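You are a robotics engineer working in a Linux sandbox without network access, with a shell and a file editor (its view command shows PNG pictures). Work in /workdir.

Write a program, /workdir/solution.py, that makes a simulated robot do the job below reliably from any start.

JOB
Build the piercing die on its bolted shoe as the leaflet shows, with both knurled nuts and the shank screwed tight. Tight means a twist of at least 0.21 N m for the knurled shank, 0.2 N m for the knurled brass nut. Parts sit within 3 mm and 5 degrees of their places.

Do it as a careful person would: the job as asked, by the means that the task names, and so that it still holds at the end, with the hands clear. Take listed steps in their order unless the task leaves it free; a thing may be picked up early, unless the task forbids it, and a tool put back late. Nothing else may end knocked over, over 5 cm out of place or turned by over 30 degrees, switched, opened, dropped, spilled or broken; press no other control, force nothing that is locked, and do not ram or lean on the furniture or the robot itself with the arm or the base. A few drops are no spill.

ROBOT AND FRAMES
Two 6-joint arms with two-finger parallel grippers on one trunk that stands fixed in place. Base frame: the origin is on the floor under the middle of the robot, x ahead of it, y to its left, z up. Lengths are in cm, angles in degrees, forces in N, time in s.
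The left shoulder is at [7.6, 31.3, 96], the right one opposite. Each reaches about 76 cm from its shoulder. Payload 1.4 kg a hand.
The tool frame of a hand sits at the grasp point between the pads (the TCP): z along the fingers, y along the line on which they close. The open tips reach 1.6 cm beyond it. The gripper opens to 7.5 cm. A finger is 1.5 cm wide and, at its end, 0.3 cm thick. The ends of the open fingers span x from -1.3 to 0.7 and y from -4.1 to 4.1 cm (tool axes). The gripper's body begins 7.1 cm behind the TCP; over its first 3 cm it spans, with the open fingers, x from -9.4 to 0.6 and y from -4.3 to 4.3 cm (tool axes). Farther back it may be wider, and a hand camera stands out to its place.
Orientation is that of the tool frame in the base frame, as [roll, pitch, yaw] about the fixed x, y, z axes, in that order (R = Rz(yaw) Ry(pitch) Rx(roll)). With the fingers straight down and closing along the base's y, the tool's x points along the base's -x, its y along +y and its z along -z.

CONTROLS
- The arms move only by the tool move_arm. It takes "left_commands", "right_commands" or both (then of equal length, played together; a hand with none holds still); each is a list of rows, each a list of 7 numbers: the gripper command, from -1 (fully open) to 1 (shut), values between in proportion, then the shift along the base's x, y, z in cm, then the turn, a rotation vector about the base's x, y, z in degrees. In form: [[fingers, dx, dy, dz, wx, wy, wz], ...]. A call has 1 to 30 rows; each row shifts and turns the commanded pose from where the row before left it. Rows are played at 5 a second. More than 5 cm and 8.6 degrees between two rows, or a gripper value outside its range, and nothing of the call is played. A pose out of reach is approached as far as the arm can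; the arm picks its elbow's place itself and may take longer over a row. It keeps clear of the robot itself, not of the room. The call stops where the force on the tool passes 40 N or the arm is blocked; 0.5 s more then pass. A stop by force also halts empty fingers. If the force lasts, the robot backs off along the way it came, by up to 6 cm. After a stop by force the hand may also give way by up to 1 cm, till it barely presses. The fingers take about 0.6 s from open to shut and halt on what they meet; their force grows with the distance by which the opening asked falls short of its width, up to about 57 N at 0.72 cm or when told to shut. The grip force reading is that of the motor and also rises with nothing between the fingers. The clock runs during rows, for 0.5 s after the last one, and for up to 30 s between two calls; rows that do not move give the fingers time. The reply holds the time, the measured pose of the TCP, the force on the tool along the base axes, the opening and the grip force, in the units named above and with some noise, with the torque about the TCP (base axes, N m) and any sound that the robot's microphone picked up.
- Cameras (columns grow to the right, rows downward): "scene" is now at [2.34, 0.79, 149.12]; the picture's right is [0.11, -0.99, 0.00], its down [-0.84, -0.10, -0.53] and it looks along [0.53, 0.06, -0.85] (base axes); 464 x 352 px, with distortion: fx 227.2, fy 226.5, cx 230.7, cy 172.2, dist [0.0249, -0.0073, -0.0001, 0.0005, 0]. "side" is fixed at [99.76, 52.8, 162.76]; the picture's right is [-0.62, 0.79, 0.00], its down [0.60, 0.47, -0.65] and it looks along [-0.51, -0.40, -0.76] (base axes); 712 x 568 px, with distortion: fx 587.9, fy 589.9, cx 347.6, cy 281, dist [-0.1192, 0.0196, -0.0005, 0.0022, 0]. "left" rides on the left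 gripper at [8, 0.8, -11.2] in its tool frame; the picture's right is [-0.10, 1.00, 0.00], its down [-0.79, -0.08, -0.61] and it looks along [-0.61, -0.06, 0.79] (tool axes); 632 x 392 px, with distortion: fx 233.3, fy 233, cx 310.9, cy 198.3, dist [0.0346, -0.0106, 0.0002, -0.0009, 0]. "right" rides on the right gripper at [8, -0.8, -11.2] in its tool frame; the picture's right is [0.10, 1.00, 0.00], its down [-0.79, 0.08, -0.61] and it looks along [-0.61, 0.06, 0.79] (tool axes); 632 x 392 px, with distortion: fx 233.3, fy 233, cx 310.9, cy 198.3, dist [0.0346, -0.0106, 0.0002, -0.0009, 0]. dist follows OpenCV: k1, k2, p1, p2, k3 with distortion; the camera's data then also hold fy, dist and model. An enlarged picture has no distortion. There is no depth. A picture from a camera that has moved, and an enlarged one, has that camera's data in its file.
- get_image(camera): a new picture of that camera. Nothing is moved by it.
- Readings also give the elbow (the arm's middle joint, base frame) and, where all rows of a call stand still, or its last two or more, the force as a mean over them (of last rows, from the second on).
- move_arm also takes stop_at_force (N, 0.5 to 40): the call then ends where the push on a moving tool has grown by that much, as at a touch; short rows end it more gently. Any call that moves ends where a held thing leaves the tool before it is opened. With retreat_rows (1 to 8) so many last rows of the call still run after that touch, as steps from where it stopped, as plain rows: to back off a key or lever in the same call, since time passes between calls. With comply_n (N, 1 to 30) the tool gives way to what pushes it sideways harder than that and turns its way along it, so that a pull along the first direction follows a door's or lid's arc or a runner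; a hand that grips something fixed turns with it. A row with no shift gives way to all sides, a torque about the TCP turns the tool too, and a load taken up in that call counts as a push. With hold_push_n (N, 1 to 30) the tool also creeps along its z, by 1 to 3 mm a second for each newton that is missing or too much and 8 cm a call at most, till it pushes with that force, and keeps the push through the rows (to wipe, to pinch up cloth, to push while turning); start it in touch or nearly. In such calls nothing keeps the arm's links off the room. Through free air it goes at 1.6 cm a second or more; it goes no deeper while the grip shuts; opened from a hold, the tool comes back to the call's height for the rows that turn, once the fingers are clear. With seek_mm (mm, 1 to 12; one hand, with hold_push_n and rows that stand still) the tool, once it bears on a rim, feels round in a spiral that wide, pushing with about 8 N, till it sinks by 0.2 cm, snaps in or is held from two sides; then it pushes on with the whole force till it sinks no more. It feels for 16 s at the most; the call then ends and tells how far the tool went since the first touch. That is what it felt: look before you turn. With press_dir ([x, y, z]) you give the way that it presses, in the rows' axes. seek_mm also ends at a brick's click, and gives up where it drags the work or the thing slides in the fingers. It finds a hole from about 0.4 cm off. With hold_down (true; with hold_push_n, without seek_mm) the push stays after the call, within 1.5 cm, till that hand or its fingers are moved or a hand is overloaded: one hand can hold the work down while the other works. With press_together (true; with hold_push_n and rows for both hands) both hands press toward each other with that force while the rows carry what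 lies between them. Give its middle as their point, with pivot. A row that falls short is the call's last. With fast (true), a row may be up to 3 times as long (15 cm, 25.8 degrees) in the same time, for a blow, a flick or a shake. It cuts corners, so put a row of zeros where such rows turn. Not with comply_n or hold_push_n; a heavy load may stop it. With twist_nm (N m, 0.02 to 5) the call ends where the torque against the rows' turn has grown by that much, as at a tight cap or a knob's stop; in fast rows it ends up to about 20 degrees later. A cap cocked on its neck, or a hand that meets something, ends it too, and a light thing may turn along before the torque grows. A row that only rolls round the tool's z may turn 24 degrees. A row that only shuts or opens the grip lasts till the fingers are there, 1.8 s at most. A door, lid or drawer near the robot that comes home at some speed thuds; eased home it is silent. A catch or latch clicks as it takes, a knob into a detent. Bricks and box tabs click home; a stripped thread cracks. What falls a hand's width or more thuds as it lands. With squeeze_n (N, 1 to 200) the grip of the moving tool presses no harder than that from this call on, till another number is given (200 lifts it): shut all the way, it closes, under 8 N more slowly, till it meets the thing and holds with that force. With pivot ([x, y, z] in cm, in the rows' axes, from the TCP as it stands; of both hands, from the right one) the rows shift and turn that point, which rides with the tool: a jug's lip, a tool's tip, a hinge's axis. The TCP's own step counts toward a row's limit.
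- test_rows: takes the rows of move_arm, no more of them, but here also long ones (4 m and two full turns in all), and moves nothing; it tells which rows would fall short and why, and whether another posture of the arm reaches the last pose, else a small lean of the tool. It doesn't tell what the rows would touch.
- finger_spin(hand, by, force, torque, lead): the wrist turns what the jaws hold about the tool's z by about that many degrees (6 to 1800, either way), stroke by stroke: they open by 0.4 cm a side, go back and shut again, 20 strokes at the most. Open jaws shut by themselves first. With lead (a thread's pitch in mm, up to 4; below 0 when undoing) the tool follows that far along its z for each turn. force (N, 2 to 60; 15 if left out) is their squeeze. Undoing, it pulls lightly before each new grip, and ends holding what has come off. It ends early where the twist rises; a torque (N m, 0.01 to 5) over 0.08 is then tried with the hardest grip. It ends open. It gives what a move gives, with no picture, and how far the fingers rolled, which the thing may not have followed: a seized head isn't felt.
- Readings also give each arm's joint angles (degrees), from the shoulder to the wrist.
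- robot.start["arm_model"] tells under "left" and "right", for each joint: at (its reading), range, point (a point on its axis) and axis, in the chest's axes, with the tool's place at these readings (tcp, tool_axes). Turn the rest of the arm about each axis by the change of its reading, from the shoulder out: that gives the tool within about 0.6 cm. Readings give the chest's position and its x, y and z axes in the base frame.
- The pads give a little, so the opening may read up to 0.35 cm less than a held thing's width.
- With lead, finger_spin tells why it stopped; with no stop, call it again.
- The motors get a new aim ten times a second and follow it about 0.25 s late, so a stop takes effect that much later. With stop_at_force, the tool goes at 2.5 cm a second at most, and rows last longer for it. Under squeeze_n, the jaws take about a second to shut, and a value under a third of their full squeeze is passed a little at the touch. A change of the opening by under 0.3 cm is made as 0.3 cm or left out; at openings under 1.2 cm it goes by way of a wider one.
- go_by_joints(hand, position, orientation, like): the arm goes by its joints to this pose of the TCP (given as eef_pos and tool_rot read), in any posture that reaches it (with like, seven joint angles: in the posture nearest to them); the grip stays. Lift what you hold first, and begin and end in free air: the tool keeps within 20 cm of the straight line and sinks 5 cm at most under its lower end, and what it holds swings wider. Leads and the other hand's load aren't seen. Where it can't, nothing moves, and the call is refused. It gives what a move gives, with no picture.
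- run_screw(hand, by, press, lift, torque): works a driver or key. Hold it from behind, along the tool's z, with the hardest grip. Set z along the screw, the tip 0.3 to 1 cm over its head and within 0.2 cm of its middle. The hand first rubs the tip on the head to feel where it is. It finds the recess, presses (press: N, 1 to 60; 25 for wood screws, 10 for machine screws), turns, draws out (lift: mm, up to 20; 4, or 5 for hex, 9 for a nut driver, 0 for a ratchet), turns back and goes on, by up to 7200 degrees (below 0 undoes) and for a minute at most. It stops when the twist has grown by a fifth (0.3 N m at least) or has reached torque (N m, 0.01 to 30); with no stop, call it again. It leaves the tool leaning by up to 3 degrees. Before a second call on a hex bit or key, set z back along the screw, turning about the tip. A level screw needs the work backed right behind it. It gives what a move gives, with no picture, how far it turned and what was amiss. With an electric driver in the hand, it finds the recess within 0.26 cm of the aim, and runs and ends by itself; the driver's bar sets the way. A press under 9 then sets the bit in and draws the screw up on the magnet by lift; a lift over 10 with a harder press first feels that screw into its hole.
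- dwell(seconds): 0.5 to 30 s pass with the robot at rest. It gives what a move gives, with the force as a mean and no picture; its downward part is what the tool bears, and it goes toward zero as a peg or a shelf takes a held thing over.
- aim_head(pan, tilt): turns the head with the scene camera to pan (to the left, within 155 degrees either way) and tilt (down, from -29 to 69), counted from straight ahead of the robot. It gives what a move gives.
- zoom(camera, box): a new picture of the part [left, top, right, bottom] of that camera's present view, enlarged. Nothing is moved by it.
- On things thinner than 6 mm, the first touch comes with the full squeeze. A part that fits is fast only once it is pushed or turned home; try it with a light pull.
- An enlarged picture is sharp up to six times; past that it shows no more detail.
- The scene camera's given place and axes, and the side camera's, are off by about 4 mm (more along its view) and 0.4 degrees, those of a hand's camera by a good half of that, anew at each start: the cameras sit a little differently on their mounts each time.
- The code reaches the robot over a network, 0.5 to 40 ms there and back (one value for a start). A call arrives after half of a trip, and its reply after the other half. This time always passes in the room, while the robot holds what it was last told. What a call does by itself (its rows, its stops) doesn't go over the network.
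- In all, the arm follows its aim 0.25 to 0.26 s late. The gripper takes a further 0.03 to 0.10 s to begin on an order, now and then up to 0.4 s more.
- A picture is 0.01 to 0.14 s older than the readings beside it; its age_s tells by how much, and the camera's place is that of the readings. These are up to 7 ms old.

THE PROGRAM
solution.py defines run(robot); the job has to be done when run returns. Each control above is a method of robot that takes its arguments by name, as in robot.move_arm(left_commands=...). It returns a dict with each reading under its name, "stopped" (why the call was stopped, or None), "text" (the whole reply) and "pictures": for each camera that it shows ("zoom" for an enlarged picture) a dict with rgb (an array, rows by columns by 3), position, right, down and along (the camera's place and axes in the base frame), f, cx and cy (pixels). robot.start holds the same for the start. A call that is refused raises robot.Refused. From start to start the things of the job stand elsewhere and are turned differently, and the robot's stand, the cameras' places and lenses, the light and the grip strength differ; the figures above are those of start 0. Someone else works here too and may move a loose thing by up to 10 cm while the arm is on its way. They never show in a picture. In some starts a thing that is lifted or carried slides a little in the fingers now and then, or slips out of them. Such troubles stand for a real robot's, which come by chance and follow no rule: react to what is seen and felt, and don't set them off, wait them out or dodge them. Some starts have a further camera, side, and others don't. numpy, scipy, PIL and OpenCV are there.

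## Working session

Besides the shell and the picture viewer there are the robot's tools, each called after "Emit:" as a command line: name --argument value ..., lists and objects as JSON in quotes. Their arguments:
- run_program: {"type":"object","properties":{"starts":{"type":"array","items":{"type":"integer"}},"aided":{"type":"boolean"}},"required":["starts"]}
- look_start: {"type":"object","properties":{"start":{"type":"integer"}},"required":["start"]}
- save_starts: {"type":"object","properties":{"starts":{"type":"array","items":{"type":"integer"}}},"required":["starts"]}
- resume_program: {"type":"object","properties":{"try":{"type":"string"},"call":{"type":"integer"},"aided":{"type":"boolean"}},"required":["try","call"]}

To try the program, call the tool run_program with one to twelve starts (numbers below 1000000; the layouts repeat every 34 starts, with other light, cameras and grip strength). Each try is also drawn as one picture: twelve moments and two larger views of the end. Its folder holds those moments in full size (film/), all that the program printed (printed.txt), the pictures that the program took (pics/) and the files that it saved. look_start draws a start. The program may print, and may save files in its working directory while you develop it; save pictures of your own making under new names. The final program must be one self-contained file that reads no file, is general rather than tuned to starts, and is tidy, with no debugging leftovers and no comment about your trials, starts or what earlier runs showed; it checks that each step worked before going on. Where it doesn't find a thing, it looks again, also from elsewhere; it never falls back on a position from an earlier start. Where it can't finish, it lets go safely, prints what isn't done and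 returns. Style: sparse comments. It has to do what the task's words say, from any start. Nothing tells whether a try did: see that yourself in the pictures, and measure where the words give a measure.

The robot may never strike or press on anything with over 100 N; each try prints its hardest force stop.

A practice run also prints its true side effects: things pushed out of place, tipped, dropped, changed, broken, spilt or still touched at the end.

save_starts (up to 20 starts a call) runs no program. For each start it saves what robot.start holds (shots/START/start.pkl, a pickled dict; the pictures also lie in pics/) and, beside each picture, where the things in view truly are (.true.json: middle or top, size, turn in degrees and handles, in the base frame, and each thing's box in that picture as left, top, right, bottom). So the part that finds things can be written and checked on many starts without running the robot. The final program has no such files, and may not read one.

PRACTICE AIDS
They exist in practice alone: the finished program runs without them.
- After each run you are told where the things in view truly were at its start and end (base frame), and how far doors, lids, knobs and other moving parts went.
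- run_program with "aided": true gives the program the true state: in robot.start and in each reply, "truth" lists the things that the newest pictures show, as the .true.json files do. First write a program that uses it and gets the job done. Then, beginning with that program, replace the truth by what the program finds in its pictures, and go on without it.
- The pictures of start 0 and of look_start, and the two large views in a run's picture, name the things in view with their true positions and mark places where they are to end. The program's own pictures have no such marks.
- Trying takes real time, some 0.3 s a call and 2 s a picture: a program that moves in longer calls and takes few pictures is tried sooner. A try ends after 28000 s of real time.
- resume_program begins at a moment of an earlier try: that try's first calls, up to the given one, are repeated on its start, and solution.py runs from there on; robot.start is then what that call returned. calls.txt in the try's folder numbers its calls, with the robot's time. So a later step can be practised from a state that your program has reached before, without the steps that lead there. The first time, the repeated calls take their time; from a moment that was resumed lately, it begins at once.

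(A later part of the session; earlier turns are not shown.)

View /workdir/pics/m.png

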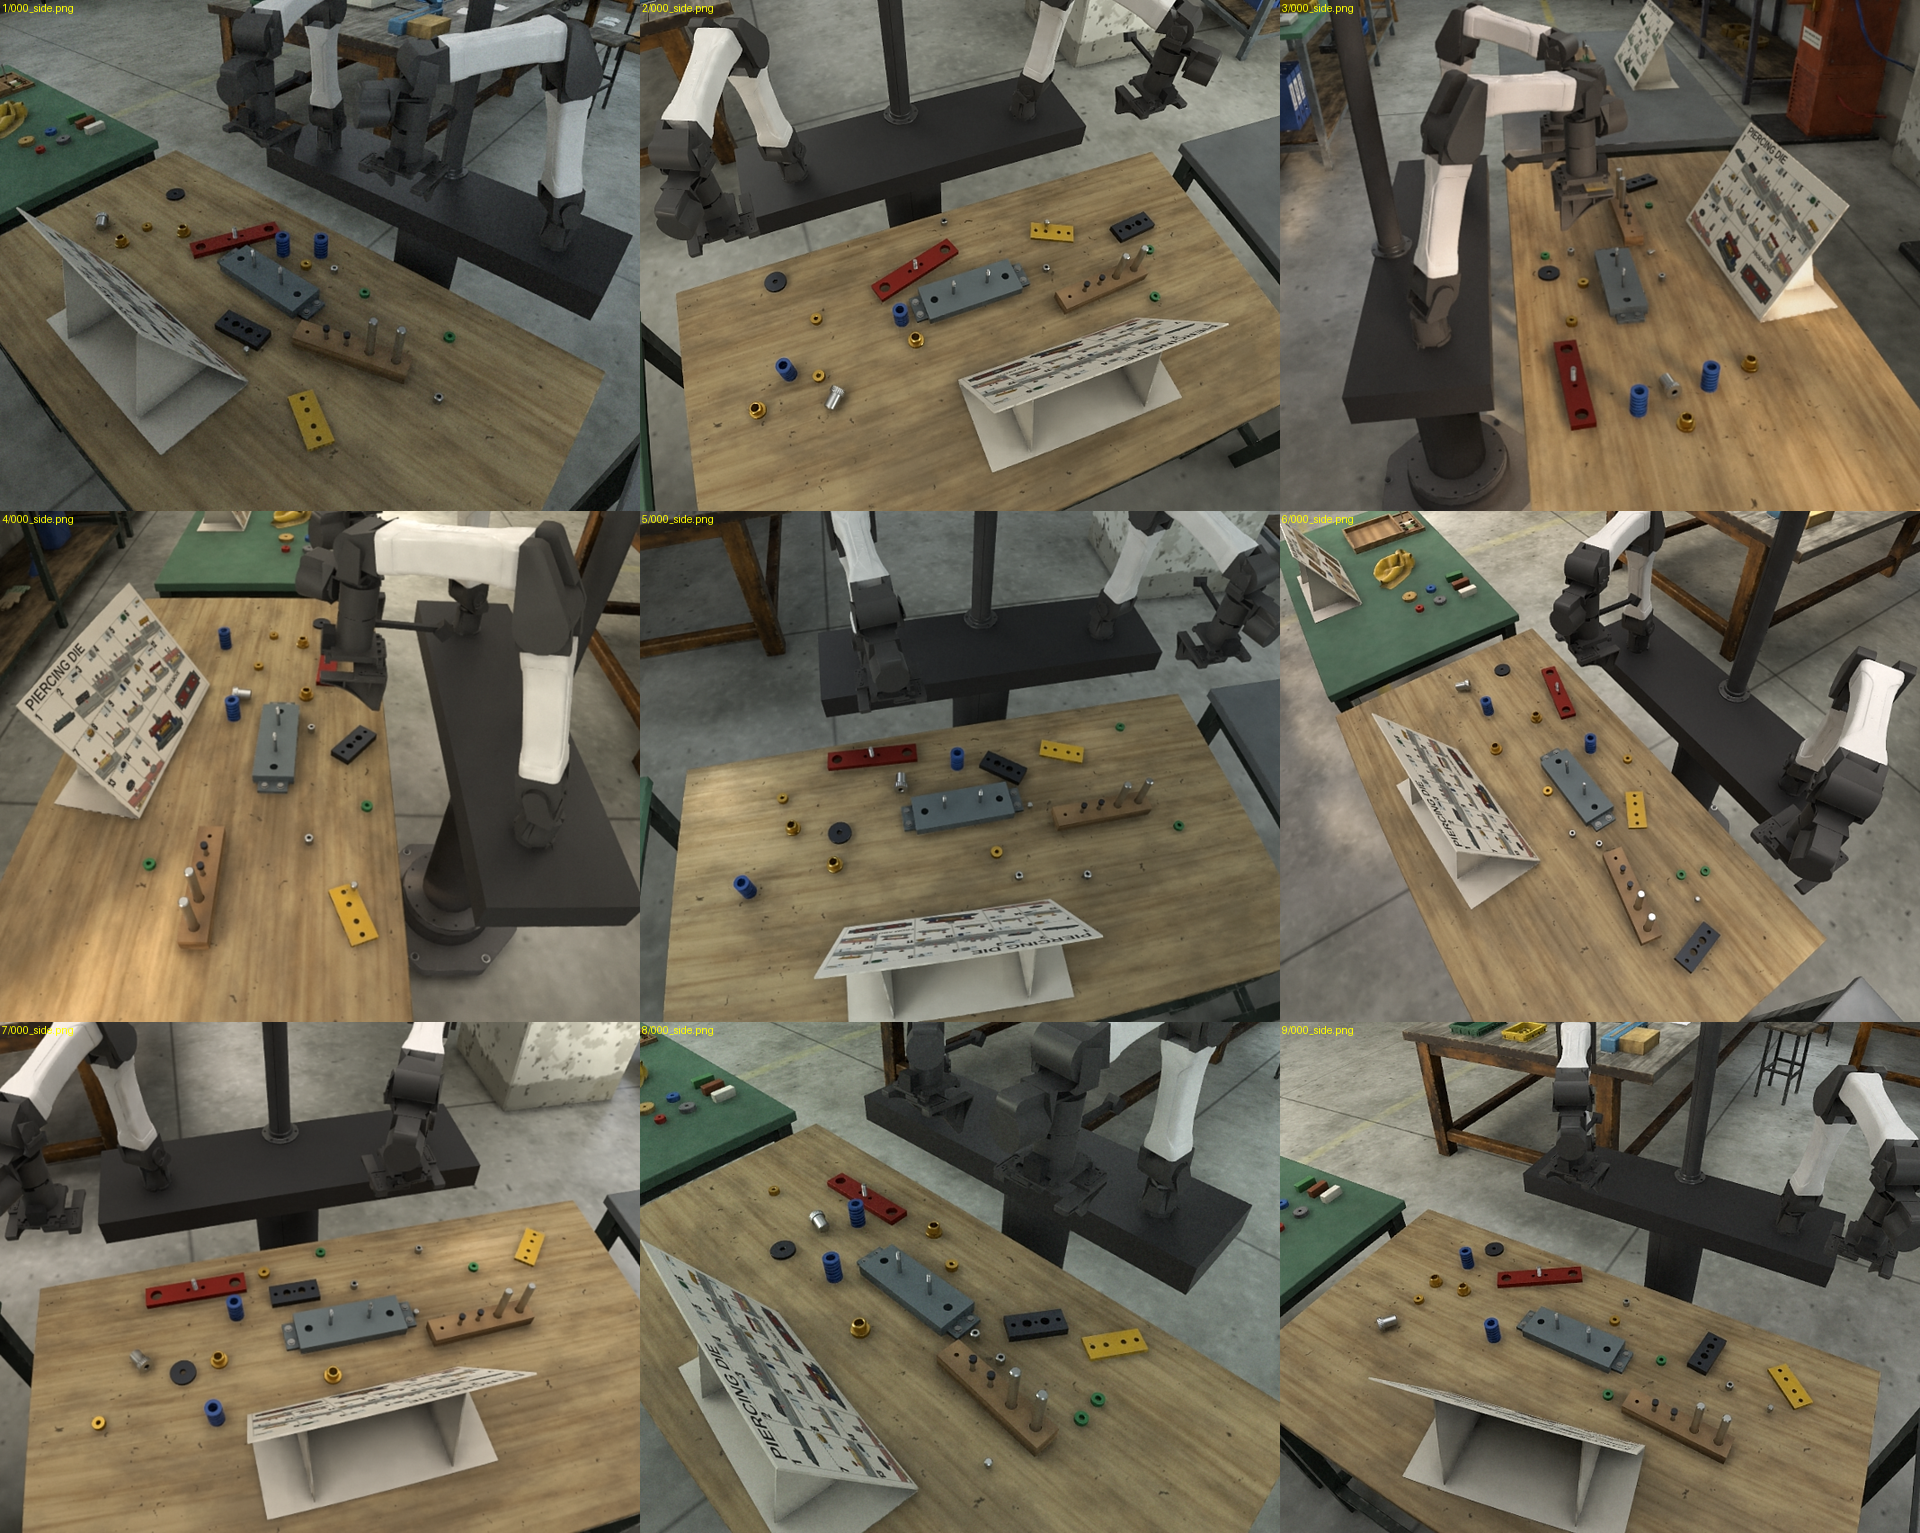

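```bash
cd /workdir; cat > solution.py <<'EOF'
import numpy as np, pickle, time, os, sys
from scipy.spatial.transform import Rotation as Ro
def down(yaw,tilt=0):
    return Ro.from_euler('z',yaw,degrees=True).as_matrix()@Ro.from_euler('y',-tilt,degrees=True).as_matrix()@np.diag([-1.,1,-1])
class A:
    def __init__(s,robot,h):
        s.r=robot;s.h=h;s.last=robot.start;s.p=np.array(s.last[h+'_eef_pos']);s.R=Ro.from_euler('xyz',s.last[h+'_tool_rot'],degrees=True).as_matrix();s.g=-1
    def go(s,p,R,tag='',step=2.0,still=0):
        p=np.array(p,float);d=p-s.p;w=Ro.from_matrix(R@s.R.T).as_rotvec(degrees=True)
        n=int(max(1,np.ceil(np.linalg.norm(d)/step),np.ceil(np.linalg.norm(w)/7)))
        rows=[[s.g,*(d/n),*(w/n)]]*n+[[s.g,0,0,0,0,0,0]]*still
        t=time.time()
        for i in range(0,len(rows),30):
            s.last=s.r.move_arm(**{s.h+'_commands':[[float(x) for x in r] for r in rows[i:i+30]]})
        s.p=p;s.R=R
        m=np.array(s.last[s.h+'_eef_pos']);Rm=Ro.from_euler('xyz',s.last[s.h+'_tool_rot'],degrees=True).as_matrix()
        print(tag,'t',s.last['t'],'cmd',p.round(2),'err',(m-p).round(2),Ro.from_matrix(Rm@R.T).as_rotvec(degrees=True).round(1),'F',s.last[s.h+'_ft_force'],s.last[s.h+'_joint angles'],s.last['stopped'],list(s.last.get('pictures',{})),'real %.2f'%(time.time()-t))
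def run(robot):
    print(os.getcwd(),sys.version,os.cpu_count())
    L=A(robot,'left')
    L.go([40,20,92],down(-30),'far')
    print(L.last['text'])
    L.go([40,20,92],down(-30),'zero')
    L.go([40,20,92],down(-30),'zero',still=5)
    for ax in range(3):
        for sg in (1,-1):
            for k in range(8):
                d=np.zeros(3);d[ax]=0.1*sg
                L.go(L.p+d,L.R,'ax%d'%ax)
    def shots(zs):
        t=time.time()
        r=robot.get_image(camera='left')
        print('img',r['t'],time.time()-t, r['text'][-200:])
        for z in zs:
            t=time.time()
            r=robot.zoom(camera='left',box=z);print('zoom',r['t'],time.time()-t,r['text'],r['pictures']['zoom']['rgb'].shape,r['pictures']['zoom']['f'])
    L.go([44,10,86],down(-30),'shoe')
    shots([[160,60,470,260],[260,150,366,216],[260,120,366,226]])
    L.go([46,10,86],down(-90),'shoe')
    shots([[160,60,470,260]])
    L.g=1
    L.go([46,10,86],down(-90),'shut')
    shots([[210,120,420,250]])
    print(robot.test_rows(left_commands=[[1,20,0,0,0,0,0]])['text'])
    r=robot.zoom(camera='side',box=[250,150,450,350])
    r=robot.zoom(camera='scene',box=[130,80,290,220])
EOF
```

```text
(no output)
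```

Emit:
run_program --starts '[0]'

```text
start 0: the program crashed; ended at 44 s after 53 calls; force stops 0; side effects: none; picture: runs/003_start0/film.png
truly, at the start (base frame, cm): black die block middle [39.6, 14.4, 74.8], turned 116.0 degrees; yellow stripper plate middle [46.1, 53.4, 74.4], turned 68.0 degrees; short locating pin middle [39.2, 54.9, 75.0], turned -16.0 degrees; red punch holder middle [35.1, -9.7, 76.2], turned -91.0 degrees; black backing disc middle [63.9, -10.0, 74.4], turned 139.0 degrees; guide pillar middle [59.7, 52.3, 80.0], turned -73.0 degrees; steel die button middle [40.7, 2.4, 74.8], turned -55.0 degrees; green spacer middle [40.8, 28.4, 74.5], turned -131.0 degrees; blue die spring middle [52.2, -43.9, 76.6], turned -131.0 degrees; brass guide bush middle [63.4, -1.7, 75.2], turned 12.0 degrees; piercing punch middle [62.6, 43.2, 77.2], turned -73.0 degrees; guide pillar middle [61.2, 47.5, 80.0], turned -73.0 degrees; steel die button middle [49.8, 25.3, 74.8], turned 125.0 degrees; green spacer middle [45.4, 44.3, 74.5], turned 164.0 degrees; blue die spring middle [53.2, -17.2, 76.6], turned -121.0 degrees; brass guide bush middle [47.4, -32.6, 75.2], turned 93.0 degrees
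truly, at the end (base frame, cm): black die block middle [39.6, 14.4, 74.8], turned 116.0 degrees; yellow stripper plate middle [46.1, 53.4, 74.4], turned 68.0 degrees; short locating pin middle [39.2, 54.9, 75.0], turned -16.0 degrees; red punch holder middle [35.1, -9.7, 76.2], turned -91.0 degrees; black backing disc middle [63.9, -10.0, 74.4], turned 139.0 degrees; guide pillar middle [59.7, 52.3, 80.0], turned -73.0 degrees; steel die button middle [40.7, 2.4, 74.8], turned -55.0 degrees; green spacer middle [40.8, 28.4, 74.5], turned -131.0 degrees; blue die spring middle [52.2, -43.9, 76.6], turned -131.0 degrees; brass guide bush middle [63.4, -1.7, 75.2], turned 12.0 degrees; piercing punch middle [62.6, 43.2, 77.2], turned -73.0 degrees; guide pillar middle [61.2, 47.5, 80.0], turned -73.0 degrees; steel die button middle [49.8, 25.3, 74.8], turned 125.0 degrees; green spacer middle [45.4, 44.3, 74.5], turned 164.0 degrees; blue die spring middle [53.2, -17.2, 76.6], turned -121.0 degrees; brass guide bush middle [47.4, -32.6, 75.2], turned 93.0 degrees
] err [-0.03  0.24 -0.5 ] [ 0.4  0.3 -0.1] F [-1.7, 1.3, -2.3] [17.7, 29.0, 0.0, 81.9, 69.5, 90.3, -12.4] None [] real 1.40
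ax2 t 34.4 cmd [40.  20.  92.6] err [ 0.01  0.19 -0.46] [ 0.4  0.2 -0.1] F [-0.9, 0.9, -2.8] [17.7, 28.9, 0.0, 81.6, 69.8, 90.3, -12.4] None [] real 1.62
ax2 t 35.1 cmd [40.  20.  92.7] err [-0.03  0.18 -0.53] [ 0.4  0.2 -0.1] F [1.0, 0.9, -3.2] [17.8, 28.9, 0.0, 81.6, 69.9, 90.3, -12.4] None [] real 1.36
ax2 t 35.9 cmd [40.  20.  92.8] err [ 0.07  0.17 -0.48] [ 0.3  0.2 -0.1] F [-0.5, 0.7, -2.4] [17.7, 28.9, 0.0, 81.1, 70.2, 90.3, -12.4] None [] real 1.46
ax2 t 36.6 cmd [40.  20.  92.7] err [ 0.09  0.17 -0.37] [ 0.3  0.2 -0.1] F [-0.2, 1.2, -1.3] [17.7, 28.9, 0.0, 81.1, 70.1, 90.3, -12.4] None [] real 1.43
ax2 t 37.3 cmd [40.  20.  92.6] err [ 0.12  0.14 -0.27] [ 0.2 -0.  -0.1] F [4.8, -0.5, 0.6] [17.8, 28.9, 0.0, 81.1, 70.0, 90.3, -12.4] None [] real 1.36
ax2 t 38.0 cmd [40.  20.  92.5] err [ 0.12  0.14 -0.19] [ 0.3  0.1 -0.1] F [3.2, -0.5, 0.8] [17.8, 28.9, 0.0, 81.1, 70.0, 90.3, -12.4] None [] real 2.09
ax2 t 38.8 cmd [40.  20.  92.4] err [ 0.11  0.15 -0.13] [ 0.3  0.1 -0.1] F [4.9, 0.1, 0.9] [17.8, 28.9, 0.0, 81.3, 69.9, 90.3, -12.4] None [] real 1.46
ax2 t 39.5 cmd [40.  20.  92.3] err [ 0.1   0.15 -0.04] [ 0.3  0.1 -0.1] F [2.5, -1.4, 0.5] [17.7, 28.9, 0.0, 81.3, 70.0, 90.3, -12.4] None [] real 1.41
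ax2 t 40.3 cmd [40.  20.  92.2] err [0.09 0.15 0.04] [ 0.3  0.1 -0.1] F [3.4, -0.6, 2.0] [17.7, 28.9, 0.0, 81.3, 69.9, 90.3, -12.4] None [] real 1.33
ax2 t 41.0 cmd [40.  20.  92.1] err [0.04 0.18 0.06] [ 0.3  0.2 -0.1] F [4.5, -0.3, 2.1] [17.7, 28.9, 0.0, 81.6, 69.8, 90.3, -12.4] None [] real 1.33
ax2 t 41.7 cmd [40. 20. 92.] err [0.   0.16 0.01] [ 0.4  0.2 -0.1] F [3.1, -0.3, 1.0] [17.8, 28.9, 0.0, 81.9, 69.6, 90.3, -12.3] None [] real 1.68
shoe t 43.7 cmd [44. 10. 86.] err [0.2  0.14 0.31] [-0.4 -1.1 -0.2] F [-9.2, 5.0, -1.2] [27.8, 49.0, 0.0, 61.5, 68.4, 90.2, -2.4] None [] real 3.53
Traceback (most recent call last):
  File "solution.py", line 38, in run
    shots([[160,60,470,260],[260,150,366,216],[260,120,366,226]])
    ~~~~~^^^^^^^^^^^^^^^^^^^^^^^^^^^^^^^^^^^^^^^^^^^^^^^^^^^^^^^^
  File "solution.py", line 33, in shots
    print('img',r['t'],time.time()-t, r['text'][-200:])
                ~^^^^^
KeyError: 't'
```

```bash
cd /workdir; cat runs/002_start0/printed.txt; ls runs/002_start0/pics
```

```text
cat: runs/002_start0/printed.txt: No such file or directory
ls: cannot access 'runs/002_start0/pics': No such file or directory
```

```bash
cd /workdir; cat runs/003_start0/printed.txt | cut -c1-200 | head -70
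```

```text
/workdir/runs/003_start0 3.13.15 (main, Aug  5 2026, 12:25:43) [GCC 15.3.0] 2
far t 4.0 cmd [40. 20. 92.] err [0.06 0.22 0.24] [ 0.  -0.9 -0.1] F [-6.9, 3.3, -2.0] [17.7, 27.8, 0.0, 82.8, 68.5, 90.3, -12.5] None [] real 7.51
t: 4.0
left_eef_pos: [40.06, 20.22, 92.24]
left_tool_rot: [179.5, 0.8, 149.9]
left_ft_force: [-6.9, 3.3, -2.0]
left_moment: [0.04, -0.1, -0.02]
left_gripper_width: 7.5
left_grasp_force: 0.0
left_joint angles: [17.7, 27.8, 0.0, 82.8, 68.5, 90.3, -12.5]
left_elbow: [19.6, 25.6, 119.4]
right_eef_pos: [27.73, -44.02, 98.46]
right_tool_rot: [-178.9, -0.6, 179.8]
right_ft_force: [-0.4, -0.6, 0.8]
right_moment: [0.04, 0.01, 0.05]
right_gripper_width: 7.5
right_grasp_force: 0.1
right_joint angles: [-27.6, 5.4, 0.0, 98.1, 76.6, 91.2, -27.3]
right_elbow: [10.0, -32.11, 122.3]
left joints allow a turn about the tool's z of: [110.0, -130.0]
chest position: [-0.03, -0.01, 96.01]
chest axes: [[1.0, 0.0, 0.0], [0.0, 1.0, 0.0], [0.0, 0.0, 1.0]]
head pan, tilt: [6.5, 57.7]
zero t 4.7 cmd [40. 20. 92.] err [0.09 0.21 0.24] [ 0.  -0.9 -0.2] F [-4.7, 2.5, -1.1] [17.7, 27.8, 0.0, 82.8, 68.4, 90.3, -12.5] None [] real 1.50
zero t 6.5 cmd [40. 20. 92.] err [0.09 0.2  0.25] [-0.  -1.  -0.2] F [-5.5, 2.9, -1.2] [17.7, 27.8, 0.0, 82.8, 68.4, 90.3, -12.5] None [] real 3.39
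ax0 t 7.2 cmd [40.1 20.  92. ] err [0.08 0.18 0.17] [ 0.  -0.9 -0.2] F [-9.4, 3.5, -2.7] [17.7, 28.1, 0.0, 82.6, 68.5, 90.3, -12.5] None [] real 2.18
ax0 t 7.9 cmd [40.2 20.  92. ] err [0.14 0.12 0.24] [-0.  -1.  -0.2] F [-0.6, 1.8, 0.0] [17.7, 28.3, 0.0, 82.0, 68.6, 90.3, -12.5] None [] real 1.53
ax0 t 8.7 cmd [40.3 20.  92. ] err [0.06 0.14 0.22] [ 0.  -0.9 -0.2] F [-6.1, 2.2, -1.4] [17.7, 28.5, 0.0, 81.8, 68.8, 90.3, -12.5] None [] real 1.54
ax0 t 9.4 cmd [40.4 20.  92. ] err [0.1  0.11 0.21] [ 0.  -0.9 -0.1] F [-5.3, 2.1, -1.5] [17.7, 28.8, 0.0, 81.4, 68.9, 90.3, -12.5] None [] real 1.53
ax0 t 10.1 cmd [40.5 20.  92. ] err [0.01 0.1  0.21] [ 0.  -0.9 -0.1] F [-5.4, 2.4, -0.8] [17.7, 28.8, 0.0, 81.4, 68.9, 90.3, -12.5] None [] real 1.66
ax0 t 10.9 cmd [40.6 20.  92. ] err [-0.02  0.14  0.17] [ 0.  -0.9 -0.1] F [-4.9, 1.3, -0.7] [17.6, 29.0, 0.0, 81.2, 68.9, 90.3, -12.5] None [] real 1.51
ax0 t 11.6 cmd [40.7 20.  92. ] err [0.02 0.1  0.24] [ 0.  -0.9 -0.1] F [-5.3, 2.0, -1.4] [17.6, 29.3, 0.0, 80.6, 69.2, 90.3, -12.5] None [] real 1.54
ax0 t 12.3 cmd [40.8 20.  92. ] err [-0.03  0.09  0.19] [ 0.  -0.9 -0.1] F [-7.7, 2.4, -1.7] [17.5, 29.5, 0.0, 80.4, 69.2, 90.3, -12.5] None [] real 2.12
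ax0 t 13.1 cmd [40.7 20.  92. ] err [0.08 0.08 0.2 ] [ 0.  -0.9 -0.1] F [-2.8, 0.9, 0.2] [17.6, 29.5, 0.0, 80.4, 69.2, 90.3, -12.5] None [] real 1.69
ax0 t 13.8 cmd [40.6 20.  92. ] err [0.17 0.06 0.2 ] [ 0.  -0.9 -0.1] F [-2.3, 1.3, -0.1] [17.6, 29.5, 0.0, 80.4, 69.2, 90.3, -12.5] None [] real 1.47
ax0 t 14.5 cmd [40.5 20.  92. ] err [0.28 0.03 0.2 ] [ 0.  -0.9 -0.1] F [0.5, 0.3, 0.5] [17.6, 29.5, 0.0, 80.4, 69.2, 90.3, -12.5] None [] real 1.44
ax0 t 15.3 cmd [40.4 20.  92. ] err [0.37 0.02 0.21] [ 0.  -0.9 -0.1] F [1.9, 0.3, 1.8] [17.7, 29.4, 0.0, 80.4, 69.2, 90.3, -12.5] None [] real 1.49
ax0 t 16.0 cmd [40.3 20.  92. ] err [0.21 0.08 0.01] [ 0.2 -0.5 -0.1] F [2.5, -0.8, 1.2] [17.7, 29.4, 0.0, 81.0, 69.2, 90.3, -12.5] None [] real 1.49
ax0 t 16.7 cmd [40.2 20.  92. ] err [ 0.13  0.12 -0.12] [ 0.3 -0.2 -0.2] F [4.5, -0.6, 0.6] [17.7, 29.4, 0.0, 81.4, 69.2, 90.3, -12.5] None [] real 1.41
ax0 t 17.5 cmd [40.1 20.  92. ] err [ 0.15  0.13 -0.2 ] [ 0.4  0.  -0.1] F [8.0, -2.6, 1.2] [17.7, 29.4, 0.0, 81.6, 69.1, 90.3, -12.4] None [] real 1.75
ax0 t 18.2 cmd [40. 20. 92.] err [ 0.21  0.16 -0.22] [ 0.3  0.2 -0.1] F [5.9, -0.9, 1.0] [17.7, 29.4, 0.0, 81.7, 69.2, 90.3, -12.4] None [] real 1.42
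ax1 t 18.9 cmd [40.  20.1 92. ] err [ 0.2   0.07 -0.22] [ 0.3  0.2 -0.1] F [7.0, -0.7, 2.5] [17.7, 29.4, 0.0, 81.7, 69.2, 90.3, -12.4] None [] real 1.41
ax1 t 19.7 cmd [40.  20.2 92. ] err [ 0.01  0.03 -0.35] [ 0.4  0.6 -0.1] F [6.1, -2.0, 0.8] [17.7, 29.4, 0.0, 82.1, 69.2, 90.3, -12.4] None [] real 1.45
ax1 t 20.4 cmd [40.  20.3 92. ] err [ 0.06  0.07 -0.36] [0.4 0.6 0.1] F [8.0, -2.9, 2.1] [17.5, 29.3, 0.0, 82.1, 69.2, 90.3, -12.5] None [] real 1.41
ax1 t 21.1 cmd [40.  20.4 92. ] err [ 0.05 -0.03 -0.37] [0.4 0.6 0.1] F [5.7, -2.6, 0.2] [17.5, 29.3, 0.0, 82.1, 69.2, 90.3, -12.5] None [] real 1.45
ax1 t 21.9 cmd [40.  20.5 92. ] err [-0.07 -0.06 -0.37] [0.5 0.6 0.1] F [3.0, -0.3, 1.7] [17.4, 29.2, 0.0, 82.5, 69.1, 90.3, -12.5] None [] real 1.23
ax1 t 22.6 cmd [40.  20.6 92. ] err [-0.1  -0.15 -0.35] [0.5 0.6 0.1] F [4.8, -1.4, 0.4] [17.4, 29.1, 0.0, 82.5, 69.2, 90.3, -12.5] None [] real 1.88
ax1 t 23.4 cmd [40.  20.7 92. ] err [-0.09 -0.14 -0.34] [0.5 0.6 0.1] F [4.4, -2.2, 0.8] [17.3, 29.1, 0.0, 82.5, 69.2, 90.3, -12.6] None [] real 1.33
ax1 t 24.1 cmd [40.  20.8 92. ] err [-0.05 -0.11 -0.34] [0.5 0.6 0.2] F [5.4, -2.3, 0.6] [17.1, 29.1, 0.0, 82.5, 69.2, 90.3, -12.8] None [] real 1.21
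ax1 t 24.8 cmd [40.  20.7 92. ] err [-0.1  -0.01 -0.34] [0.5 0.7 0.2] F [5.2, -2.7, 0.4] [17.1, 29.0, 0.0, 82.7, 69.2, 90.3, -12.8] None [] real 1.42
ax1 t 25.6 cmd [40.  20.6 92. ] err [-0.11  0.06 -0.34] [0.5 0.7 0.1] F [4.7, -2.0, 0.0] [17.1, 29.0, 0.0, 82.7, 69.2, 90.3, -12.7] None [] real 1.08
ax1 t 26.3 cmd [40.  20.5 92. ] err [-0.13  0.13 -0.34] [0.5 0.7 0.1] F [3.8, -1.1, -0.2] [17.2, 29.0, 0.0, 82.7, 69.2, 90.3, -12.7] None [] real 1.28
ax1 t 27.0 cmd [40.  20.4 92. ] err [-0.17  0.16 -0.34] [ 0.5  0.7 -0. ] F [1.7, -0.5, -0.4] [17.3, 29.0, 0.0, 82.7, 69.2, 90.3, -12.7] None [] real 1.29
ax1 t 27.8 cmd [40.  20.3 92. ] err [-0.16  0.25 -0.34] [ 0.5  0.7 -0. ] F [2.0, -0.7, -0.5] [17.3, 29.0, 0.0, 82.7, 69.2, 90.3, -12.7] None [] real 2.11
ax1 t 28.5 cmd [40.  20.2 92. ] err [-0.19  0.31 -0.33] [ 0.5  0.7 -0.1] F [1.3, 0.5, -0.2] [17.4, 29.0, 0.0, 82.7, 69.2, 90.3, -12.6] None [] real 1.62
ax1 t 29.2 cmd [40.  20.1 92. ] err [-0.22  0.28 -0.34] [ 0.5  0.7 -0.1] F [0.3, 0.2, -0.7] [17.6, 29.0, 0.0, 82.7, 69.2, 90.3, -12.5] None [] real 1.37
ax1 t 30.0 cmd [40. 20. 92.] err [-0.25  0.3  -0.33] [ 0.6  0.8 -0.1] F [-2.3, 2.6, -2.4] [17.7, 29.0, 0.0, 82.7, 69.3, 90.3, -12.4] None [] real 1.48
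ax2 t 30.7 cmd [40.  20.  92.1] err [-0.25  0.31 -0.4 ] [ 0.6  0.8 -0.1] F [-3.3, 0.8, -3.9] [17.7, 29.0, 0.0, 82.6, 69.3, 90.3, -12.4] None [] real 1.38
ax2 t 31.4 cmd [40.  20.  92.2] err [-0.21  0.27 -0.48] [ 0.5  0.6 -0.1] F [1.4, 1.0, -1.3] [17.7, 29.0, 0.0, 82.6, 69.2, 90.3, -12.4] None [] real 1.29
ax2 t 32.2 cmd [40.  20.  92.3] err [-0.14  0.25 -0.5 ] [ 0.4  0.6 -0.1] F [-2.9, 1.7, -2.6] [17.7, 29.0, 0.0, 82.3, 69.4, 90.3, -12.4] None [] real 1.44
ax2 t 32.9 cmd [40.  20.  92.4] err [-0.13  0.24 -0.58] [ 0.4  0.5 -0.1] F [1.1, 0.1, -1.4] [17.7, 28.9, 0.0, 82.3, 69.3, 90.3, -12.4] None [] real 2.07
ax2 t 33.6 cmd [40.  20.  92.5] err [-0.03  0.24 -0.5 ] [ 0.4  0.3 -0.1] F [-1.7, 1.3, -2.3] [17.7, 29.0, 0.0, 81.9, 69.5, 90.3, -12.4] None [] real 1.40
ax2 t 34.4 cmd [40.  20.  92.6] err [ 0.01  0.19 -0.46] [ 0.4  0.2 -0.1] F [-0.9, 0.9, -2.8] [17.7, 28.9, 0.0, 81.6, 69.8, 90.3, -12.4] None [] real 1.62
ax2 t 35.1 cmd [40.  20.  92.7] err [-0.03  0.18 -0.53] [ 0.4  0.2 -0.1] F [1.0, 0.9, -3.2] [17.8, 28.9, 0.0, 81.6, 69.9, 90.3, -12.4] None [] real 1.36
ax2 t 35.9 cmd [40.  20.  92.8] err [ 0.07  0.17 -0.48] [ 0.3  0.2 -0.1] F [-0.5, 0.7, -2.4] [17.7, 28.9, 0.0, 81.1, 70.2, 90.3, -12.4] None [] real 1.46
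ax2 t 36.6 cmd [40.  20.  92.7] err [ 0.09  0.17 -0.37] [ 0.3  0.2 -0.1] F [-0.2, 1.2, -1.3] [17.7, 28.9, 0.0, 81.1, 70.1, 90.3, -12.4] None [] real 1.43
ax2 t 37.3 cmd [40.  20.  92.6] err [ 0.12  0.14 -0.27] [ 0.2 -0.  -0.1] F [4.8, -0.5, 0.6] [17.8, 28.9, 0.0, 81.1, 70.0, 90.3, -12.4] None [] real 1.36
ax2 t 38.0 cmd [40.  20.  92.5] err [ 0.12  0.14 -0.19] [ 0.3  0.1 -0.1] F [3.2, -0.5, 0.8] [17.8, 28.9, 0.0, 81.1, 70.0, 90.3, -12.4] None [] real 2.09
ax2 t 38.8 cmd [40.  20.  92.4] err [ 0.11  0.15 -0.13] [ 0.3  0.1 -0.1] F [4.9, 0.1, 0.9] [17.8, 28.9, 0.0, 81.3, 69.9, 90.3, -12.4] None [] real 1.46
ax2 t 39.5 cmd [40.  20.  92.3] err [ 0.1   0.15 -0.04] [ 0.3  0.1 -0.1] F [2.5, -1.4, 0.5] [17.7, 28.9, 0.0, 81.3, 70.0, 90.3, -12.4] None [] real 1.41
```

```bash
cd /workdir; python3 - <<'EOF'
import pickle,numpy as np
from scipy.spatial.transform import Rotation as Ro
np.set_printoptions(precision=3,suppress=True,linewidth=160)
for s in (0,1,5):
  st=pickle.load(open(f'shots/{s}/start.pkl','rb'))
  for h in ('left','right'):
    m=st['arm_model'][h]
    idx=[0,1,3,4,5,6]
    P=np.array(m['point'])[idx];A=np.array(m['axis'])[idx];q=np.array(m['at'])[idx]
    tcp=np.array(m['tcp']);T=np.array(m['tool_axes']).T
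    target=np.array([0,0,90,90,90,0.])
    for i in range(6):
        R=Ro.from_rotvec(A[i]/np.linalg.norm(A[i])*np.radians(target[i]-q[i])).as_matrix()
        o=P[i].copy()
        for j in range(i+1,6):
            P[j]=o+R@(P[j]-o);A[j]=R@A[j]
        tcp=o+R@(tcp-o);T=R@T
    print(s,h,'\n',np.hstack([P,A]),tcp,'\n',T.ravel()) if s==0 else print(s,h,tcp)
    # camera in tool frame
    c=st['pictures'][h];Rt=Ro.from_euler('xyz',st[h+'_tool_rot'],degrees=True).as_matrix()
    print('  cam',Rt.T@(c['position']-st[h+'_eef_pos']),(Rt.T@np.array([c['right'],c['down'],c['along']]).T).T.ravel(),c['cx'],c['cy'],c.get('dist'))
print(st['pictures']['scene'].keys())
EOF
```

```text
0 left 
 [[ 6.    30.    -4.09   0.     0.    -1.   ]
 [ 8.005 29.997 -0.     0.     1.     0.   ]
 [ 8.004 29.998 26.398  0.     1.    -0.   ]
 [32.501 29.993 32.397  0.     1.    -0.   ]
 [36.454 30.    24.998  1.    -0.    -0.   ]
 [32.505 29.996 21.466  0.     0.     1.   ]] [28.102 29.998  8.367] 
 [-1.  0. -0.  0.  1. -0.  0. -0. -1.]
  cam [  8.004   0.833 -11.165] [-0.097  0.995 -0.001 -0.787 -0.077 -0.613 -0.61  -0.059  0.79 ] 310.9 198.3 [ 0.035 -0.011  0.    -0.001  0.   ]
0 right 
 [[  6.    -30.     -4.09    0.      0.      1.   ]
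 [  7.995 -29.996   0.      0.      1.      0.   ]
 [  7.993 -29.996  26.405   0.      1.     -0.   ]
 [ 32.501 -30.001  32.407   0.      1.     -0.   ]
 [ 36.453 -30.002  25.008  -1.      0.     -0.   ]
 [ 32.501 -30.006  21.476   0.      0.     -1.   ]] [ 28.104 -30.001   8.369] 
 [-1.  0.  0.  0.  1.  0. -0.  0. -1.]
  cam [  7.855  -0.696 -11.207] [ 0.099  0.995 -0.001 -0.786  0.078 -0.613 -0.61   0.062  0.79 ] 310.9 198.3 [ 0.035 -0.011  0.    -0.001  0.   ]
1 left [28.104 29.997  8.369]
  cam [  7.901   0.704 -11.18 ] [-0.097  0.995  0.001 -0.788 -0.076 -0.611 -0.608 -0.06   0.792] 310.9 198.3 [ 0.035 -0.011  0.    -0.001  0.   ]
1 right [ 28.099 -30.001   8.367]
  cam [  8.122  -0.843 -11.202] [ 0.097  0.995  0.001 -0.788  0.077 -0.611 -0.608  0.059  0.791] 310.9 198.3 [ 0.035 -0.011  0.    -0.001  0.   ]
5 left [28.104 30.     8.369]
  cam [  7.923   0.882 -11.167] [-0.097  0.995  0.    -0.787 -0.076 -0.612 -0.609 -0.06   0.791] 310.9 198.3 [ 0.035 -0.011  0.    -0.001  0.   ]
5 right [ 28.103 -30.003   8.374]
  cam [  7.805  -0.856 -11.228] [ 0.098  0.995  0.001 -0.787  0.078 -0.612 -0.609  0.059  0.791] 310.9 198.3 [ 0.035 -0.011  0.    -0.001  0.   ]
dict_keys(['position', 'right', 'down', 'along', 'f', 'cx', 'cy', 'fy', 'dist', 'model', 'age_s', 'rgb'])
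```

```bash
mkdir -p /workdir/src && cd /workdir && cat > src/kin0.py <<'EOF'
import numpy as np, pickle, time, os, sys
import cv2
from scipy.spatial.transform import Rotation as Ro
def rot(axis, deg):
    return Ro.from_rotvec(np.asarray(axis, float) * np.radians(deg)).as_matrix()
X, Y, Z = np.eye(3)
FLIP = np.diag([-1., 1, -1])
def down(yaw, tilt=0):
    return rot(Z, yaw) @ rot(Y, -tilt) @ FLIP
def fk(side, q):
    a, s, e, w, v, r = q
    R = rot(Z, a); p = np.array([6, 30 * side, 96.]) + R @ [2, 0, 0]
    R = R @ rot(Y, s); p = p + R @ [0, 0, 26.4]
    R = R @ rot(Y, e - 90); p = p + R @ [24.5, 0, 6]
    R = R @ rot(Y, w - 90); p = p + R @ [0, 0, -7.4]
    R = R @ rot(X, v) @ rot(Z, r)
    return p + R @ [-4.4, 0, -16.63], R @ FLIP
def ik(side, p, R):
    R = R @ FLIP
    W = np.asarray(p) - R @ [-4.4, 0, -16.63] - [6, 30 * side, 96.]
    a = np.degrees(np.arctan2(W[1], W[0]))
    phi, v, r = Ro.from_matrix(rot(Z, -a) @ R).as_euler('YXZ', degrees=True)
    x = np.hypot(W[0], W[1]) - 2 + 7.4 * np.sin(np.radians(phi)); z = W[2] + 7.4 * np.cos(np.radians(phi))
    l1, l2 = 26.4, np.hypot(24.5, 6)
    c = (x * x + z * z - l1 * l1 - l2 * l2) / (2 * l1 * l2)
    if abs(c) > 1: return None
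    b = np.arccos(c)
    s = np.degrees(np.arctan2(x, z) - np.arctan2(l2 * np.sin(b), l1 + l2 * np.cos(b)))
    e = np.degrees(b + np.arctan2(6, 24.5))
    return np.array([a, s, e, phi - s - e + 180, v, r])
class A:
    def __init__(s, robot, h):
        s.r = robot; s.h = h; s.side = 1 if h == 'left' else -1; s.last = robot.start; s.p, s.R = s.read(); s.g = -1
    def read(s):
        return np.array(s.last[s.h + '_eef_pos']), Ro.from_euler('xyz', s.last[s.h + '_tool_rot'], degrees=True).as_matrix()
    def rows(s, p, R, n=None, joint=True, step=4.0):
        q0, q1 = ik(s.side, s.p, s.R), ik(s.side, p, R)
        assert q1 is not None
        for n in ([n] if n else range(1, 100)):
            ps = [fk(s.side, q0 + (q1 - q0) * k / n) for k in range(n + 1)]
            if not joint:
                w = Ro.from_matrix(R @ s.R.T).as_rotvec()
                ps = [(s.p + (p - s.p) * k / n, Ro.from_rotvec(w * k / n).as_matrix() @ s.R) for k in range(n + 1)]
            rows = [[s.g, *(b[0] - a[0]), *Ro.from_matrix(b[1] @ a[1].T).as_rotvec(degrees=True)] for a, b in zip(ps, ps[1:])]
            a = np.array(rows)
            if np.linalg.norm(a[:, 1:4], axis=1).max() < step and np.linalg.norm(a[:, 4:], axis=1).max() < 8.4: break
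        return [[float(x) for x in r] for r in rows]
    def go(s, p, R, tag='', still=0, joint=True, step=4.0, **kw):
        p = np.array(p, float); t = time.time()
        rows = s.rows(p, R, joint=joint, step=step) + [[s.g, 0, 0, 0, 0, 0, 0]] * still
        for i in range(0, len(rows), 30):
            s.last = s.r.move_arm(**{s.h + '_commands': rows[i:i + 30]}, **kw)
        s.p = p; s.R = R
        m, Rm = s.read()
        print(tag, 't', s.last['t'], 'cmd', p.round(2), 'err', (m - p).round(2), Ro.from_matrix(Rm @ R.T).as_rotvec(degrees=True).round(1), 'F', s.last[s.h + '_ft_force'], s.last[s.h + '_joint angles'], s.last['stopped'], 'real %.2f' % (time.time() - t))
def both(L, Rr, pl, pr):
    n = max(len(L.rows(*pl)), len(Rr.rows(*pr)))
    a, b = L.rows(*pl, n=n), Rr.rows(*pr, n=n)
    for i in range(0, n, 30):
        L.last = Rr.last = L.r.move_arm(left_commands=a[i:i + 30], right_commands=b[i:i + 30])
    L.p, L.R = pl; Rr.p, Rr.R = pr
def project(c, P):
    P = np.atleast_2d(P) - c['position']
    x, y, z = P @ c['right'], P @ c['down'], P @ c['along']
    x, y = x / z, y / z
    k1, k2, p1, p2, k3 = c.get('dist', [0] * 5)
    r2 = x * x + y * y; g = 1 + k1 * r2 + k2 * r2 * r2 + k3 * r2 ** 3
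    return np.c_[(x * g + 2 * p1 * x * y + p2 * (r2 + 2 * x * x)) * c['f'] + c['cx'], (y * g + p1 * (r2 + 2 * y * y) + 2 * p2 * x * y) * c.get('fy', c['f']) + c['cy']]
EOF
cat > src/exp1.py <<'EOF'
def run(robot):
    t0=time.time(); print('clock',time.strftime('%H:%M:%S'))
    L,R=A(robot,'left'),A(robot,'right')
    both(L,R,fk(1,[70,0,100,80,0,0]),fk(-1,[-70,0,100,80,0,0]))
    print(L.last['text'])
    r=robot.aim_head(pan=0,tilt=57)
    c=robot.get_image(camera='scene')['pictures']['scene']
    gx,gy=np.meshgrid(np.linspace(20,76,15),np.linspace(-72,76,38))
    uv=project(c,np.c_[gx.ravel(),gy.ravel(),np.full(gx.size,75.)])
    z=1100/c['f']; w,h=464/z,352/z
    y=uv[:,1].min()-4;n=0
    while y<uv[:,1].max():
        sel=uv[(uv[:,1]>y-4)&(uv[:,1]<y+h+4)]
        x0,x1=max(0,sel[:,0].min()),min(464,sel[:,0].max())
        k=int(np.ceil((x1-x0-4)/(w-4)))
        for x in np.linspace(x0,x1-w,k):
            robot.zoom(camera='scene',box=[float(x),float(y),float(x+w),float(y+h)]);n+=1
        y+=h-4
    print(n,'tiles',time.time()-t0,time.strftime('%H:%M:%S'))
EOF
cat src/kin0.py src/exp1.py > solution.py; python3 - <<'EOF'
exec(open('/workdir/src/kin0.py').read())
print(fk(1,[39,5.2,97.8,77.2,1.2,-38.8])); print(ik(1,*fk(1,[39,5.2,97.8,77.2,1.2,-38.8])))
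print(ik(-1,[27.74,-44.02,98.45],Ro.from_euler('xyz',[-178.9,-0.6,179.7],degrees=True).as_matrix()))
print(fk(1,[70,0,100,80,0,0]))
EOF
```

```text
(array([24.33099599, 48.83918187, 98.66977013]), array([[-0.99986814, -0.00334178, -0.01589164],
       [-0.00356564,  0.99989453,  0.01407906],
       [ 0.01584292,  0.01413387, -0.99977459]]))
[ 39.    5.2  97.8  77.2   1.2 -38.8]
[-27.54405397   5.34614906  98.08575263  76.5979073   -1.25262418
  27.24948793]
(array([ 13.78768888,  51.39649935, 100.02446617]), array([[-3.42020143e-01, -9.39692621e-01, -4.41985875e-18],
       [-9.39692621e-01,  3.42020143e-01,  1.95197986e-18],
       [-1.36457235e-17,  0.00000000e+00, -1.00000000e+00]]))
```

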